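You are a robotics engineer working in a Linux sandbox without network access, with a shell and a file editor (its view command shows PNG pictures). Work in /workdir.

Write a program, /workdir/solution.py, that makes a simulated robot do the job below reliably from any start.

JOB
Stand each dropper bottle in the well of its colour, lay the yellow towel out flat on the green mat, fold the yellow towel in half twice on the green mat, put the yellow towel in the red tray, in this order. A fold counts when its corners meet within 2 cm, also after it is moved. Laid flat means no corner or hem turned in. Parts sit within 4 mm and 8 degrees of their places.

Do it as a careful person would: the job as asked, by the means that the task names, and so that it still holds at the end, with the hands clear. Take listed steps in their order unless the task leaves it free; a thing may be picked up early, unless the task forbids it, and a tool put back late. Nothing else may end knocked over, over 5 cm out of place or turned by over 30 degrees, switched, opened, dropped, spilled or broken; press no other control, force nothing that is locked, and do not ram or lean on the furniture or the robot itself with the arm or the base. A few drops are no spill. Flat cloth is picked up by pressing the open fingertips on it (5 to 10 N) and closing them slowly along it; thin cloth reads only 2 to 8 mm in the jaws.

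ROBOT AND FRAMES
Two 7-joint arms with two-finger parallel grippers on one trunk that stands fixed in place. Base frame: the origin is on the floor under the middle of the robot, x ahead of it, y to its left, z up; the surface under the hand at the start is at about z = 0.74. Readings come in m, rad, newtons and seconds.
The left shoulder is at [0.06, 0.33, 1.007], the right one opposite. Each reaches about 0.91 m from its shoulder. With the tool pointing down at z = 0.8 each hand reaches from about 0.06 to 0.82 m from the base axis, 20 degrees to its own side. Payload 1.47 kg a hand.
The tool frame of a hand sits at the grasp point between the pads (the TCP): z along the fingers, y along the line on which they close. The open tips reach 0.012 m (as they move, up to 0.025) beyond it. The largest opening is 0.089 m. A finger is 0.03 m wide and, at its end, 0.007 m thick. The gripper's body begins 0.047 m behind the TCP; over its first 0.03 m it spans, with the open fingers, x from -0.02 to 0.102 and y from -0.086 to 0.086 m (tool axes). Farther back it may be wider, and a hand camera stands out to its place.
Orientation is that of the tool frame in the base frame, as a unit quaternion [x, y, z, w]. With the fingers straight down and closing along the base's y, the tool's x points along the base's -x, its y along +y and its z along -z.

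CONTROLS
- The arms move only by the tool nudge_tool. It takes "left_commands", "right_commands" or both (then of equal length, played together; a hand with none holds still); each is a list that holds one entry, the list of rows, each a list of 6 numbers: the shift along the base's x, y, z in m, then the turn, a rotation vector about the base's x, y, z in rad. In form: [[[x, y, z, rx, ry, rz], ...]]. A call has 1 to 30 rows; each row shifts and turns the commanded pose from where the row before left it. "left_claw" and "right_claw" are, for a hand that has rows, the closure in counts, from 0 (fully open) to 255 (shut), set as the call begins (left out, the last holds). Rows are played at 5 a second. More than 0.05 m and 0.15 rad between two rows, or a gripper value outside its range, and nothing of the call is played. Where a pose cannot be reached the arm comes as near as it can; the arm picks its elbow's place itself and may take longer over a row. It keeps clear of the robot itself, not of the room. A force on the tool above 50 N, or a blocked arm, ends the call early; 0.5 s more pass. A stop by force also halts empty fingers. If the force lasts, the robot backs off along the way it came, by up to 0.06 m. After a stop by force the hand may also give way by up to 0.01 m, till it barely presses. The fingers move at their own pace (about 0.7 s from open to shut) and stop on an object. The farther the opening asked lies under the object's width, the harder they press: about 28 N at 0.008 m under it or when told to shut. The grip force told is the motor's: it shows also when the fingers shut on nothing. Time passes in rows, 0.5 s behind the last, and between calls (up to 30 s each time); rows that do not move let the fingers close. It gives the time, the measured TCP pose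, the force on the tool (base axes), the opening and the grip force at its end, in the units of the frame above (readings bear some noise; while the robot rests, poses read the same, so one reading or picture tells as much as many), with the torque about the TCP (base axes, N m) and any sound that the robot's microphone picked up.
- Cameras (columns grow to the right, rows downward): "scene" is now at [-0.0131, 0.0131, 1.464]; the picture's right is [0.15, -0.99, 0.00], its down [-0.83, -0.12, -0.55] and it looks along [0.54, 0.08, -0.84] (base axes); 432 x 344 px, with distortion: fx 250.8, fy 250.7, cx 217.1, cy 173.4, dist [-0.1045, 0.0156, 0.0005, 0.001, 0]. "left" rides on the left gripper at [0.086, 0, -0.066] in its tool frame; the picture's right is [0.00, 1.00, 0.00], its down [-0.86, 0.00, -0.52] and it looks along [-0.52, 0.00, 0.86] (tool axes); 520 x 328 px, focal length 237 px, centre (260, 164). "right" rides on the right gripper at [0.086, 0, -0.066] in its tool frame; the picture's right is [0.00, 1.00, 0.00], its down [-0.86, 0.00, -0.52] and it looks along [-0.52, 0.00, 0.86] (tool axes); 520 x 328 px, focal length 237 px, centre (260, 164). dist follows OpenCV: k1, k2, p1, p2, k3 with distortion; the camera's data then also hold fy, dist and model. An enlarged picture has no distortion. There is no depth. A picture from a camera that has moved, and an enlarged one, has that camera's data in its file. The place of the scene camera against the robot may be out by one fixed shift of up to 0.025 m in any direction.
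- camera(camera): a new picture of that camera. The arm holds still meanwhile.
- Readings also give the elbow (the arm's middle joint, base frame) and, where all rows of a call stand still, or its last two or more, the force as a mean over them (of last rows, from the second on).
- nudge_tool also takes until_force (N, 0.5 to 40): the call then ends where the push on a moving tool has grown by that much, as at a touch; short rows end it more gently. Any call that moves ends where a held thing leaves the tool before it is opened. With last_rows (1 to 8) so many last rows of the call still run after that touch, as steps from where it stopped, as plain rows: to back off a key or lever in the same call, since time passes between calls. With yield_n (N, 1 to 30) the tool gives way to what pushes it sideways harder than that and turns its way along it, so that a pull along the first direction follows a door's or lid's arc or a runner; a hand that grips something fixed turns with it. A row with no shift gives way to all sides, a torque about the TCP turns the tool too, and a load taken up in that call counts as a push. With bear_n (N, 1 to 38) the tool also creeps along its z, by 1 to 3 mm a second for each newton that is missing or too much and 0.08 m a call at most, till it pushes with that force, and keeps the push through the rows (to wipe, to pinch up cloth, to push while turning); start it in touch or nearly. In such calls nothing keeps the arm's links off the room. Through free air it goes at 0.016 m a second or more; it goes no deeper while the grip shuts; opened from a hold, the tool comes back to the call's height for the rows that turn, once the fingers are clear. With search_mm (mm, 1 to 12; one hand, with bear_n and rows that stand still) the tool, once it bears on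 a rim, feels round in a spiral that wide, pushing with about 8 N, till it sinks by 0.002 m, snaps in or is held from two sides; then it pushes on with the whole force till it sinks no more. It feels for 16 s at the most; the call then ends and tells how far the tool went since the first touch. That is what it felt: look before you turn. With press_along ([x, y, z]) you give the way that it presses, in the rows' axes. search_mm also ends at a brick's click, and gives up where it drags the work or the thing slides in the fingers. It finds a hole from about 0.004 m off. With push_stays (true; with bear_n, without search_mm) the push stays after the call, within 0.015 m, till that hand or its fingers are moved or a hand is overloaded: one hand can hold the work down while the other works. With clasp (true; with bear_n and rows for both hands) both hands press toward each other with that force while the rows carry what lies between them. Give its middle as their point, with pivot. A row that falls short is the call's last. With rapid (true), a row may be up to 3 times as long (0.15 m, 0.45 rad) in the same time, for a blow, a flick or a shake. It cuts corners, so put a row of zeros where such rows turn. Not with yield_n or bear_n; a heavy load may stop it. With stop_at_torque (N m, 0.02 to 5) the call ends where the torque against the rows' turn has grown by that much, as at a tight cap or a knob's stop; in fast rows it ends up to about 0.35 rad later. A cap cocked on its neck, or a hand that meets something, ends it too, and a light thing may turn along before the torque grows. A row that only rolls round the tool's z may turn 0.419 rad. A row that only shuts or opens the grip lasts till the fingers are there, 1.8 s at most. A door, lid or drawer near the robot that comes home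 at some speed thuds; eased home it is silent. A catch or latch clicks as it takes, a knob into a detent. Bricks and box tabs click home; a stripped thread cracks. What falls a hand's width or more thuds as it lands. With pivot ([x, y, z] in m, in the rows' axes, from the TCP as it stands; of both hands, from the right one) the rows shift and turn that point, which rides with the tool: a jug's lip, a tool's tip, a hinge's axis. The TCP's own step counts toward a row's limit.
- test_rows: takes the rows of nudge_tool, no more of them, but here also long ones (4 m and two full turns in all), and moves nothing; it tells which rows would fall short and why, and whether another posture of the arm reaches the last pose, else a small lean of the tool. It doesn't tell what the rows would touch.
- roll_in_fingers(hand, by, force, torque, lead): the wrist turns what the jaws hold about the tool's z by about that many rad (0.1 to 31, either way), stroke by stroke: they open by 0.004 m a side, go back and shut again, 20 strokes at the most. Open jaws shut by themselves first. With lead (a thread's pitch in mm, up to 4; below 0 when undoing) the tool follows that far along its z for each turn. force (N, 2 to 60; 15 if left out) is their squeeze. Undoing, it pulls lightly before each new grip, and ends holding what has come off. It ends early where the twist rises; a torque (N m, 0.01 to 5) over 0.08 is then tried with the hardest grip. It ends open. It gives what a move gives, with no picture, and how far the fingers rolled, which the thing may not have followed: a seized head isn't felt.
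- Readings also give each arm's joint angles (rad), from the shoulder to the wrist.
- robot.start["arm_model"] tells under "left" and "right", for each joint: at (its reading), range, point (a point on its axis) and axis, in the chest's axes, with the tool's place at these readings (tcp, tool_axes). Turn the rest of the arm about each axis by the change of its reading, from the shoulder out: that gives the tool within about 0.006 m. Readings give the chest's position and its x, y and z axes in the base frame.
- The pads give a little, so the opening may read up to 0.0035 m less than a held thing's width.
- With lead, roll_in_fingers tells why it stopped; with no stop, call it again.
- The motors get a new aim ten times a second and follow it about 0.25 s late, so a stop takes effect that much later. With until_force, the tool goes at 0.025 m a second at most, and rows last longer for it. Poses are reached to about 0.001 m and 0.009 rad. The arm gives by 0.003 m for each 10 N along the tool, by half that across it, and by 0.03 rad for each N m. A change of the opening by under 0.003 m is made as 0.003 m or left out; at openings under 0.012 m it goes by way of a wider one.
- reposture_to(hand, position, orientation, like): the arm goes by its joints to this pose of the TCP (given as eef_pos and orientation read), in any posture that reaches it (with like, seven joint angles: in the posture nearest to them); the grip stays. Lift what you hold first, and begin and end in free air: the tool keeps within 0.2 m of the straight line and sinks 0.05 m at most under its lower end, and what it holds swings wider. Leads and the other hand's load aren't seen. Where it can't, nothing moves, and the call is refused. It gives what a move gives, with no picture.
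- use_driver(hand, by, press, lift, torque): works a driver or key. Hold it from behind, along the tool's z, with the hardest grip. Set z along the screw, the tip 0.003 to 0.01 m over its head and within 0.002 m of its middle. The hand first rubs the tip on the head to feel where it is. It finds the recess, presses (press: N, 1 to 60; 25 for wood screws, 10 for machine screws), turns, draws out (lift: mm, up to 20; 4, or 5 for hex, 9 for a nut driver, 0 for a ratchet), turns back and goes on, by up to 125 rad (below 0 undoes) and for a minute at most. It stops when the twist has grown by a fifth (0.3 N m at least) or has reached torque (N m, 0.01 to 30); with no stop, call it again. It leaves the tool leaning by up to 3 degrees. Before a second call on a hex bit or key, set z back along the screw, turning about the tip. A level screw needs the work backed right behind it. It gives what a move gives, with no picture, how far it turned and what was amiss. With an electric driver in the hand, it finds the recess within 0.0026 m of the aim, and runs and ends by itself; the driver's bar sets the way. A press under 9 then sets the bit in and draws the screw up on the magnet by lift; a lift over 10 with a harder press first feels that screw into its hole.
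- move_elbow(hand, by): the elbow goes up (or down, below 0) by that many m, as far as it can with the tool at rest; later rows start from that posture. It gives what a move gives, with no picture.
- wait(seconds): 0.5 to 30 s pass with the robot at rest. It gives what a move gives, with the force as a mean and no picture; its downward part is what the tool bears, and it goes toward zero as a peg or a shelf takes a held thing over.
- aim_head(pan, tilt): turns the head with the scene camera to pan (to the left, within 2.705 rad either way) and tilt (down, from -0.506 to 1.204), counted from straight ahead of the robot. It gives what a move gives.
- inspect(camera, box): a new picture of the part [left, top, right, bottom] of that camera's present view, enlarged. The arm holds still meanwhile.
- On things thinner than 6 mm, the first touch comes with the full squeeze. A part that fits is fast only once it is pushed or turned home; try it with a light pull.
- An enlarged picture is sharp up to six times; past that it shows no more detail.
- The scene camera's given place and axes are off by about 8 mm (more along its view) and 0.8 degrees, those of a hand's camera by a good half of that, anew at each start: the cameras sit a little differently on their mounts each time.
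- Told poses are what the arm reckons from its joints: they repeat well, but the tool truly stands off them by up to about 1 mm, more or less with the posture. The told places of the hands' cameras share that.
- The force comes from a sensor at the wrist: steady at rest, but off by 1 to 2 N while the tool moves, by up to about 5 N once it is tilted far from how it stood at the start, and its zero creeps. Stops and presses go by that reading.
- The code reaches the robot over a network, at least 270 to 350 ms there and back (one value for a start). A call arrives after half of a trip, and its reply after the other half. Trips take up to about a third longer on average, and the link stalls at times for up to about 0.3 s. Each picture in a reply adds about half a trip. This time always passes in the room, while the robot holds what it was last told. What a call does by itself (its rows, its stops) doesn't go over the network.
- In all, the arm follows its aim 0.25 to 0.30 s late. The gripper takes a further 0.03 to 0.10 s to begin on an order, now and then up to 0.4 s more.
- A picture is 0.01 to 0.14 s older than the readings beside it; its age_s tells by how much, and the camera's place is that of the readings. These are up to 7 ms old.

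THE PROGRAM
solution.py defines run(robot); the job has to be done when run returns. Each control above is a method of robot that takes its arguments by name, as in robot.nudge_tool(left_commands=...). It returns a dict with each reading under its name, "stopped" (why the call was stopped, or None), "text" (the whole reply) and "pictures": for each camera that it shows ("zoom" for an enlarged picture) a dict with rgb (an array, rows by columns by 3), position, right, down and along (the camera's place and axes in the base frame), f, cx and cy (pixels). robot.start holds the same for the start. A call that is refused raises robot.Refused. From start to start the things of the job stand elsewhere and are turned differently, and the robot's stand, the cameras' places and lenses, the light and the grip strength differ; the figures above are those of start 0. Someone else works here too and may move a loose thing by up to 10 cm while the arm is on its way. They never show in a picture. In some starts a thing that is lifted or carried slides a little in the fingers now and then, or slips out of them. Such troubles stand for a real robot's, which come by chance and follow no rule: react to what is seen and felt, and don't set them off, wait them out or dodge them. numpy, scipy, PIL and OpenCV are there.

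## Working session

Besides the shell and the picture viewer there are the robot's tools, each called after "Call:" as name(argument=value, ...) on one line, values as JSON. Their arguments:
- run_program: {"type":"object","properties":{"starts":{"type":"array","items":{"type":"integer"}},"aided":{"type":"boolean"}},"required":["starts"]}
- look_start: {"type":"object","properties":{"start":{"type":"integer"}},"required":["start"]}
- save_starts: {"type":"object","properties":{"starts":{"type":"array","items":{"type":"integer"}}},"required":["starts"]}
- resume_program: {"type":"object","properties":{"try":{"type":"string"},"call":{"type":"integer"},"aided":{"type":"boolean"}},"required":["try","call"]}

Start 0 reads:
time: 0.0
left_eef_pos: [0.4495, 0.4299, 1.0908]
left_orientation: [0.001, 1.0, 0.0, 0.0]
left_ft_force: [0.0, 0.0, 0.0]
left_ft_torque: [0.0, 0.0, 0.0]
left_width: 0.0889
left_grip_force: 0.1
left_joint angles: [-1.058, -0.34, 0.665, 1.948, 0.208, 1.47, 2.698]
left_elbow: [0.0589, 0.263, 1.297]
right_eef_pos: [0.4575, -0.0697, 1.0439]
right_orientation: [0.0, 1.0, 0.0, 0.0]
right_ft_force: [0.0, 0.0, 0.0]
right_ft_torque: [0.0, 0.0, 0.0]
right_width: 0.0889
right_grip_force: 0.1
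right_joint angles: [0.511, -0.016, 0.068, 1.838, 0.002, 1.319, -2.562]
right_elbow: [0.1002, -0.3029, 1.301]
chest position: [-0.0002, 0.0, 1.0071]
chest axes: [[1.0, -0.0002, 0.0], [0.0002, 1.0, 0.0], [0.0, 0.0, 1.0]]
head pan, tilt: [0.147, 0.99]
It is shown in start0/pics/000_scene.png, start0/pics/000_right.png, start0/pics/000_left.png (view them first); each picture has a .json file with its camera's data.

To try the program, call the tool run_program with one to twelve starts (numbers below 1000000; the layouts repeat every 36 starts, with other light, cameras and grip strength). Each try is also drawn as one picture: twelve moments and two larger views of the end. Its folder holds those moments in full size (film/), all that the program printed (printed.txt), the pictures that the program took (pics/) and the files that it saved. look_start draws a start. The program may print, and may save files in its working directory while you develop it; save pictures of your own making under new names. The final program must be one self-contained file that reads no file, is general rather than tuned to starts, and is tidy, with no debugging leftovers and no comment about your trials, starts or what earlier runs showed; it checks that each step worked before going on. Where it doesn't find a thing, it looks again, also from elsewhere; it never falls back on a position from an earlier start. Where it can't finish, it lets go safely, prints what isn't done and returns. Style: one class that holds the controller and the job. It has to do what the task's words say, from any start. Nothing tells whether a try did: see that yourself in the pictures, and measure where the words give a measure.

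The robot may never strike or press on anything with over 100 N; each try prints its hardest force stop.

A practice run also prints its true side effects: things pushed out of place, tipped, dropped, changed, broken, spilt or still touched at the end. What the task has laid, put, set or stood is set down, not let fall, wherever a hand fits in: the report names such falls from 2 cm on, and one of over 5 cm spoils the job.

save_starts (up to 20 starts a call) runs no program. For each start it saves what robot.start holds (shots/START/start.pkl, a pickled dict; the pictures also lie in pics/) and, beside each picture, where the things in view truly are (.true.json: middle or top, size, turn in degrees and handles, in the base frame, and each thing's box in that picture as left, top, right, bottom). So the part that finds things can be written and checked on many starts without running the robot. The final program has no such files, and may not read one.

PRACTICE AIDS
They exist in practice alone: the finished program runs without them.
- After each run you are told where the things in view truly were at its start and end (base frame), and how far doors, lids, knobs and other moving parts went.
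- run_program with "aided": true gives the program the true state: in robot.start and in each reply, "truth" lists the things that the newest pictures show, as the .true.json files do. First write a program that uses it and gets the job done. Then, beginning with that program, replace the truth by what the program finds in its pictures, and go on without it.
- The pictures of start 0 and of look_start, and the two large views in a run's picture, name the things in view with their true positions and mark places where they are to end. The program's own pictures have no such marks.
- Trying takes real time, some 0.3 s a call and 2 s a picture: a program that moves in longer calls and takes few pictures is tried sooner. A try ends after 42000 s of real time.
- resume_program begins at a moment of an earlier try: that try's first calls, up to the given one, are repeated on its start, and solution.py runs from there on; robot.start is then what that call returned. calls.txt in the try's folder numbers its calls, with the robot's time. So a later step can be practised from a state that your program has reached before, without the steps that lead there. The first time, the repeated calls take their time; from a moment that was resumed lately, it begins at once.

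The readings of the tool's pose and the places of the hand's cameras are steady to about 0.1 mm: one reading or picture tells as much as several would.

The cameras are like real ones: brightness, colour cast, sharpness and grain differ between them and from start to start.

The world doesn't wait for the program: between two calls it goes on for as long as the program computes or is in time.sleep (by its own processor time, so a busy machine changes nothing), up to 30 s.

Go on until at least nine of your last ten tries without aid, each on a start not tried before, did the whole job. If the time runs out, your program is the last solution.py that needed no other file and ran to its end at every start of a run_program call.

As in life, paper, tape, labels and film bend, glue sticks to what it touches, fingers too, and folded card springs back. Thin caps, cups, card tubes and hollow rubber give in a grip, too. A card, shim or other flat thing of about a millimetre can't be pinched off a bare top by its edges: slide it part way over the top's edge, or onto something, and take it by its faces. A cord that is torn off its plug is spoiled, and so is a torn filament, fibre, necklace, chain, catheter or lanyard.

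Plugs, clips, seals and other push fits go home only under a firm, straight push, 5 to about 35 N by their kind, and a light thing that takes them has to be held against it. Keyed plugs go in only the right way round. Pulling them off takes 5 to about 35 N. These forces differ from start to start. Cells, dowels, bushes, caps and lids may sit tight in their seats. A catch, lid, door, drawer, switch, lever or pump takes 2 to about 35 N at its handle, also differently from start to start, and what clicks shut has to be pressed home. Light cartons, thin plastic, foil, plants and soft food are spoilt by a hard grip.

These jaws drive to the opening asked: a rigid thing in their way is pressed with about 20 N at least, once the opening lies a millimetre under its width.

```bash
cd /workdir; ls -laR . | head -50; nproc; free -g; python3 -c "import cv2, scipy, numpy; print(cv2.__version__, scipy.__version__, numpy.__version__)"; pip list 2>/dev/null
```

```text
.:
total 16
drwxr-xr-x  4 agent agent 4096 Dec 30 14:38 .
drwxr-xr-x 22 root  root  4096 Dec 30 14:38 ..
drwxr-xr-x  2 agent agent 4096 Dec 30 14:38 pics
drwxr-xr-x  3 agent agent 4096 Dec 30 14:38 start0

./pics:
total 8
drwxr-xr-x 2 agent agent 4096 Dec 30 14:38 .
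drwxr-xr-x 4 agent agent 4096 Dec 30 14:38 ..

./start0:
total 12
drwxr-xr-x 3 agent agent 4096 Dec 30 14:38 .
drwxr-xr-x 4 agent agent 4096 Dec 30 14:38 ..
drwxr-xr-x 2 agent agent 4096 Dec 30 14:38 pics

./start0/pics:
total 676
drwxr-xr-x 2 agent agent   4096 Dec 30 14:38 .
drwxr-xr-x 3 agent agent   4096 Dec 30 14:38 ..
-rw-r--r-- 1 agent agent    194 Jan  1  1970 000_left.json
-rw-r--r-- 1 agent agent 244079 Jan  1  1970 000_left.png
-rw-r--r-- 1 agent agent    196 Jan  1  1970 000_right.json
-rw-r--r-- 1 agent agent 199712 Jan  1  1970 000_right.png
-rw-r--r-- 1 agent agent    275 Jan  1  1970 000_scene.json
-rw-r--r-- 1 agent agent 224910 Jan  1  1970 000_scene.png
2
               total        used        free      shared  buff/cache   available
Mem:               3           0           3           0           0           3
Swap:              0           0           0
4.12.0 1.16.1 2.3.5
```

View /workdir/start0/pics/000_scene.png

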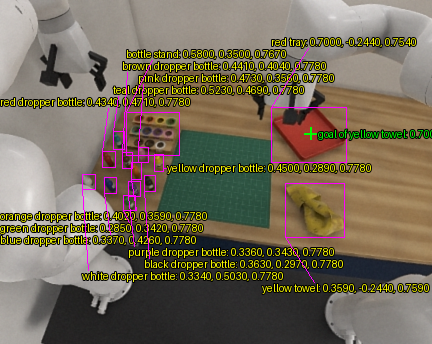

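View /workdir/start0/pics/000_right.png

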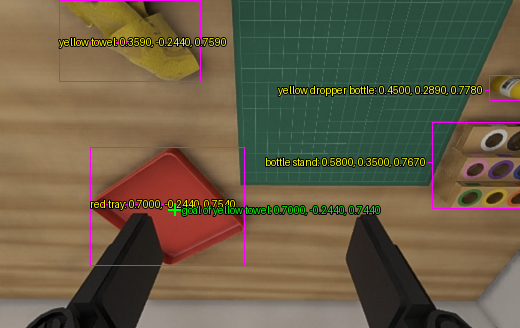

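View /workdir/start0/pics/000_left.png

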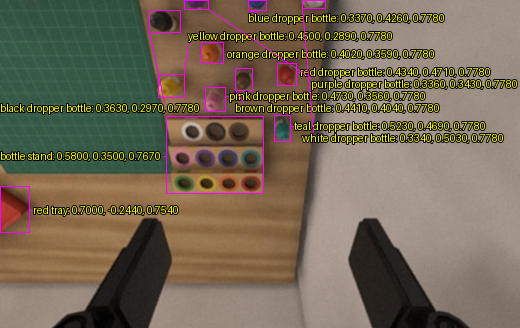

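Call:
save_starts(starts=[0,1,2,3,4,5,6,7,8,9,10,11,12,13,14,15,16,17,18,19])

```text
shots/0: start.pkl, pics/000_scene.true.json, pics/000_right.true.json, pics/000_left.true.json
shots/1: start.pkl, pics/000_scene.true.json, pics/000_right.true.json, pics/000_left.true.json
shots/2: start.pkl, pics/000_scene.true.json, pics/000_right.true.json, pics/000_left.true.json
shots/3: start.pkl, pics/000_scene.true.json, pics/000_right.true.json, pics/000_left.true.json
shots/4: start.pkl, pics/000_scene.true.json, pics/000_right.true.json, pics/000_left.true.json
shots/5: start.pkl, pics/000_scene.true.json, pics/000_right.true.json, pics/000_left.true.json
shots/6: start.pkl, pics/000_scene.true.json, pics/000_right.true.json, pics/000_left.true.json
shots/7: start.pkl, pics/000_scene.true.json, pics/000_right.true.json, pics/000_left.true.json
shots/8: start.pkl, pics/000_scene.true.json, pics/000_right.true.json, pics/000_left.true.json
shots/9: start.pkl, pics/000_scene.true.json, pics/000_right.true.json, pics/000_left.true.json
shots/10: start.pkl, pics/000_scene.true.json, pics/000_right.true.json, pics/000_left.true.json
shots/11: start.pkl, pics/000_scene.true.json, pics/000_right.true.json, pics/000_left.true.json
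shots/12: start.pkl, pics/000_scene.true.json, pics/000_right.true.json, pics/000_left.true.json
shots/13: start.pkl, pics/000_scene.true.json, pics/000_right.true.json, pics/000_left.true.json
shots/14: start.pkl, pics/000_scene.true.json, pics/000_right.true.json, pics/000_left.true.json
shots/15: start.pkl, pics/000_scene.true.json, pics/000_right.true.json, pics/000_left.true.json
shots/16: start.pkl, pics/000_scene.true.json, pics/000_right.true.json, pics/000_left.true.json
shots/17: start.pkl, pics/000_scene.true.json, pics/000_right.true.json, pics/000_left.true.json
shots/18: start.pkl, pics/000_scene.true.json, pics/000_right.true.json, pics/000_left.true.json
shots/19: start.pkl, pics/000_scene.true.json, pics/000_right.true.json, pics/000_left.true.json
```

```bash
cd /workdir; cat start0/pics/*.json
```

```text
{"position": [0.3623, 0.4298, 1.1583], "right": [0.0001, 1.0, 0.001], "down": [0.8565, -0.0006, 0.5162], "along": [0.5162, 0.0008, -0.8565], "f": 237.2, "cx": 260.0, "cy": 164.0, "age_s": 0.021}{"position": [0.3717, -0.0696, 1.1092], "right": [-0.0011, 1.0, 0.0005], "down": [0.8562, 0.0006, 0.5167], "along": [0.5167, 0.0011, -0.8562], "f": 237.2, "cx": 260.0, "cy": 164.0, "age_s": 0.027}{"position": [-0.0131, 0.0131, 1.464], "right": [0.1451, -0.9894, 0.0], "down": [-0.8265, -0.1212, -0.5497], "along": [0.5439, 0.0797, -0.8354], "f": 250.8, "cx": 217.1, "cy": 173.4, "fy": 250.7, "dist": [-0.1045, 0.0156, 0.0005, 0.001, 0], "model": "radial", "age_s": 0.029}
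```

Call:
save_starts(starts=[20,21,22,23,24,25,26,27,28,29,30,31,32,33,34,35])

```text
shots/20: start.pkl, pics/000_scene.true.json, pics/000_right.true.json, pics/000_left.true.json
shots/21: start.pkl, pics/000_scene.true.json, pics/000_right.true.json, pics/000_left.true.json
shots/22: start.pkl, pics/000_scene.true.json, pics/000_right.true.json, pics/000_left.true.json
shots/23: start.pkl, pics/000_scene.true.json, pics/000_right.true.json, pics/000_left.true.json
shots/24: start.pkl, pics/000_scene.true.json, pics/000_right.true.json, pics/000_left.true.json
shots/25: start.pkl, pics/000_scene.true.json, pics/000_right.true.json, pics/000_left.true.json
shots/26: start.pkl, pics/000_scene.true.json, pics/000_right.true.json, pics/000_left.true.json
shots/27: start.pkl, pics/000_scene.true.json, pics/000_right.true.json, pics/000_left.true.json
shots/28: start.pkl, pics/000_scene.true.json, pics/000_right.true.json, pics/000_left.true.json
shots/29: start.pkl, pics/000_scene.true.json, pics/000_right.true.json, pics/000_left.true.json
shots/30: start.pkl, pics/000_scene.true.json, pics/000_right.true.json, pics/000_left.true.json
shots/31: start.pkl, pics/000_scene.true.json, pics/000_right.true.json, pics/000_left.true.json
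shots/32: start.pkl, pics/000_scene.true.json, pics/000_right.true.json, pics/000_left.true.json
shots/33: start.pkl, pics/000_scene.true.json, pics/000_right.true.json, pics/000_left.true.json
shots/34: start.pkl, pics/000_scene.true.json, pics/000_right.true.json, pics/000_left.true.json
shots/35: start.pkl, pics/000_scene.true.json, pics/000_right.true.json, pics/000_left.true.json
```

```bash
cd /workdir; ls -R shots/0; cat shots/0/pics/000_scene.true.json; python3 -c "
import pickle
d=pickle.load(open('shots/0/start.pkl','rb'))
for k,v in d.items():
    if k=='pictures':
        for c,p in v.items(): print(c,{a:(b if a!='rgb' else b.shape) for a,b in p.items()})
    else: print(repr(k),repr(v))
"
```

```text
shots/0:
pics
start.pkl

shots/0/pics:
000_left.json
000_left.png
000_left.true.json
000_right.json
000_right.png
000_right.true.json
000_scene.json
000_scene.png
000_scene.true.json
{"time_s": 0.0, "things": [{"name": "red dropper bottle", "centre": [0.434, 0.471, 0.778], "size": [0.025, 0.025, 0.077], "yaw": 129.0, "tilt": 0, "foot_top_z": [0.74, 0.817], "box": [102, 151, 115, 167]}, {"name": "orange dropper bottle", "centre": [0.402, 0.359, 0.778], "size": [0.025, 0.025, 0.077], "yaw": 118.0, "tilt": 0, "foot_top_z": [0.74, 0.817], "box": [131, 162, 141, 179]}, {"name": "yellow dropper bottle", "centre": [0.45, 0.289, 0.778], "size": [0.025, 0.025, 0.077], "yaw": -50.0, "tilt": 0, "foot_top_z": [0.74, 0.817], "box": [154, 154, 163, 171]}, {"name": "green dropper bottle", "centre": [0.285, 0.342, 0.778], "size": [0.025, 0.025, 0.077], "yaw": -100.0, "tilt": 0, "foot_top_z": [0.74, 0.817], "box": [123, 195, 135, 210]}, {"name": "teal dropper bottle", "centre": [0.523, 0.469, 0.778], "size": [0.025, 0.025, 0.077], "yaw": 25.0, "tilt": 0, "foot_top_z": [0.74, 0.817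], "box": [113, 131, 124, 149]}, {"name": "blue dropper bottle", "centre": [0.337, 0.426, 0.778], "size": [0.025, 0.025, 0.077], "yaw": 87.0, "tilt": 0, "foot_top_z": [0.74, 0.817], "box": [104, 177, 116, 193]}, {"name": "purple dropper bottle", "centre": [0.336, 0.343, 0.778], "size": [0.025, 0.025, 0.077], "yaw": 2.0, "tilt": 0, "foot_top_z": [0.74, 0.817], "box": [128, 181, 140, 196]}, {"name": "pink dropper bottle", "centre": [0.473, 0.356, 0.778], "size": [0.025, 0.025, 0.077], "yaw": 156.0, "tilt": 0, "foot_top_z": [0.74, 0.817], "box": [138, 147, 148, 162]}, {"name": "brown dropper bottle", "centre": [0.441, 0.404, 0.778], "size": [0.025, 0.025, 0.077], "yaw": -90.0, "tilt": 0, "foot_top_z": [0.74, 0.817], "box": [122, 152, 132, 168]}, {"name": "black dropper bottle", "centre": [0.363, 0.297, 0.778], "size": [0.025, 0.025, 0.077], "yaw": -128.0, "tilt": 0, "foot_top_z": [0.74, 0.817], "box": [144, 175, 155, 191]}, {"name": "white dropper bottle", "centre": [0.334, 0.503, 0.778], "size": [0.025, 0.025, 0.077], "yaw": 18.0, "tilt": 0, "foot_top_z": [0.74, 0.817], "box": [82, 174, 95, 189]}, {"name": "yellow towel", "centre": [0.359, -0.244, 0.759], "corners": [[0.446, -0.198, 0.747], [0.429, -0.154, 0.751], [0.28, -0.248, 0.747], [0.313, -0.342, 0.742]], "top_z": 0.813, "own_corners": [[0.313, -0.342, 0.742], [0.366, -0.305, 0.741], [0.362, -0.2, 0.741], [0.278, -0.277, 0.748]], "lies_open": 0.18, "box": [285, 183, 344, 237]}, {"name": "green mat", "top": [0.46, 0.075, 0.742], "size": [0.36, 0.36], "yaw": -90.0}, {"name": "red tray", "top": [0.7, -0.244, 0.744], "size": [0.208, 0.208], "yaw": -57.0}, {"name": "bottle stand", "centre": [0.58, 0.35, 0.767], "size": [0.17, 0.138, 0.054], "yaw": -90.0, "tilt": 0, "foot_top_z": [0.74, 0.794], "box": [126, 112, 179, 155]},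 {"name": "red tray", "centre": [0.7, -0.244, 0.754], "size": [0.216, 0.216, 0.028], "yaw": -57.0, "tilt": 0, "foot_top_z": [0.74, 0.768], "box": [271, 107, 346, 162]}]}'stopped' None
'text' 'time: 0.0\nleft_eef_pos: [0.4495, 0.4299, 1.0908]\nleft_orientation: [0.001, 1.0, 0.0, 0.0]\nleft_ft_force: [0.0, 0.0, 0.0]\nleft_ft_torque: [0.0, 0.0, 0.0]\nleft_width: 0.0889\nleft_grip_force: 0.1\nleft_joint angles: [-1.058, -0.34, 0.665, 1.948, 0.208, 1.47, 2.698]\nleft_elbow: [0.0589, 0.263, 1.297]\nright_eef_pos: [0.4575, -0.0697, 1.0439]\nright_orientation: [0.0, 1.0, 0.0, 0.0]\nright_ft_force: [0.0, 0.0, 0.0]\nright_ft_torque: [0.0, 0.0, 0.0]\nright_width: 0.0889\nright_grip_force: 0.1\nright_joint angles: [0.511, -0.016, 0.068, 1.838, 0.002, 1.319, -2.562]\nright_elbow: [0.1002, -0.3029, 1.301]\nchest position: [-0.0002, 0.0, 1.0071]\nchest axes: [[1.0, -0.0002, 0.0], [0.0002, 1.0, 0.0], [0.0, 0.0, 1.0]]\nhead pan, tilt: [0.147, 0.99]'
'time' 0.0
'left_eef_pos' [0.4495, 0.4299, 1.0908]
'left_orientation' [0.001, 1.0, 0.0, 0.0]
'left_ft_force' [0.0, 0.0, 0.0]
'left_ft_torque' [0.0, 0.0, 0.0]
'left_width' 0.0889
'left_grip_force' 0.1
'left_joint angles' [-1.058, -0.34, 0.665, 1.948, 0.208, 1.47, 2.698]
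'left_elbow' [0.0589, 0.263, 1.297]
'right_eef_pos' [0.4575, -0.0697, 1.0439]
'right_orientation' [0.0, 1.0, 0.0, 0.0]
'right_ft_force' [0.0, 0.0, 0.0]
'right_ft_torque' [0.0, 0.0, 0.0]
'right_width' 0.0889
'right_grip_force' 0.1
'right_joint angles' [0.511, -0.016, 0.068, 1.838, 0.002, 1.319, -2.562]
'right_elbow' [0.1002, -0.3029, 1.301]
'chest position' [-0.0002, 0.0, 1.0071]
'chest axes' [[1.0, -0.0002, 0.0], [0.0002, 1.0, 0.0], [0.0, 0.0, 1.0]]
'head pan, tilt' [0.147, 0.99]
scene {'position': array([-0.0131,  0.0131,  1.464 ]), 'right': array([ 0.1451, -0.9894,  0.    ]), 'down': array([-0.8265, -0.1212, -0.5497]), 'along': array([ 0.5439,  0.0797, -0.8354]), 'f': 250.8, 'cx': 217.1, 'cy': 173.4, 'fy': 250.7, 'dist': array([-0.1045,  0.0156,  0.0005,  0.001 ,  0.    ]), 'model': 'radial', 'age_s': 0.029, 'rgb': (344, 432, 3)}
right {'position': array([ 0.3717, -0.0696,  1.1092]), 'right': array([-1.1e-03,  1.0e+00,  5.0e-04]), 'down': array([8.562e-01, 6.000e-04, 5.167e-01]), 'along': array([ 0.5167,  0.0011, -0.8562]), 'f': 237.2, 'cx': 260.0, 'cy': 164.0, 'age_s': 0.027, 'rgb': (328, 520, 3)}
left {'position': array([0.3623, 0.4298, 1.1583]), 'right': array([1.e-04, 1.e+00, 1.e-03]), 'down': array([ 8.565e-01, -6.000e-04,  5.162e-01]), 'along': array([ 5.162e-01,  8.000e-04, -8.565e-01]), 'f': 237.2, 'cx': 260.0, 'cy': 164.0, 'age_s': 0.021, 'rgb': (328, 520, 3)}
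'arm_model' {'left': {'at': [-1.05732, -0.34121, 0.6648, 1.94726, 0.20839, 1.46904, 2.69793], 'range': [[-3.05433, 3.05433], [-2.02458, 2.05949], [-3.05433, 3.05433], [-0.05236, 3.15905], [-3.05433, 3.05433], [-1.65806, 3.10669], [-3.05433, 3.05433]], 'point': [[0.06, 0.33, 0.0], [0.06, 0.33, 0.0], [0.0119, 0.2446, 0.2761], [0.0592, 0.2626, 0.2899], [0.3809, 0.3974, 0.3306], [0.3809, 0.3974, 0.3306], [0.4496, 0.43, 0.2336]], 'axis': [[0.0, 0.0, -1.0], [-0.8711, 0.4912, 0.0], [0.1643, 0.2914, -0.9424], [-0.4001, 0.893, 0.2064], [-0.8989, -0.4262, 0.1016], [-0.4284, 0.9036, 0.0006], [0.0002, -0.0006, 1.0]], 'slides': [False, False, False, False, False, False, False], 'tcp': [0.4495, 0.4301, 0.0838], 'tool_axes': [[-1.0, 0.001, 0.0002], [0.001, 1.0, 0.0006], [-0.0002, 0.0006, -1.0]]}, 'right': {'at': [0.51068, -0.01518, 0.06877, 1.83731, 0.00105, 1.31895, -2.56267], 'range': [[-3.05433, 3.05433], [-2.02458, 2.05949], [-3.05433, 3.05433], [-0.05236, 3.15905], [-3.05433, 3.05433], [-1.65806, 3.10669], [-3.05433, 3.05433]], 'point': [[0.06, -0.33, 0.0], [0.06, -0.33, 0.0], [0.0561, -0.3322, 0.293], [0.1, -0.3034, 0.2938], [0.3938, -0.1113, 0.2836], [0.3938, -0.1113, 0.2836], [0.4574, -0.0697, 0.1867]], 'axis': [[0.0, 0.0, 1.0], [-0.4888, 0.8724, 0.0], [-0.0133, -0.0075, 0.9999], [-0.5475, 0.8368, -0.001], [0.8107, 0.5301, -0.2487], [-0.5473, 0.837, 0.0], [0.0004, 0.0003, -1.0]], 'slides': [False, False, False, False, False, False, False], 'tcp': [0.4575, -0.0696, 0.0369], 'tool_axes': [[-1.0, -0.0001, -0.0004], [-0.0001, 1.0, 0.0003], [0.0004, 0.0003, -1.0]]}}
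```

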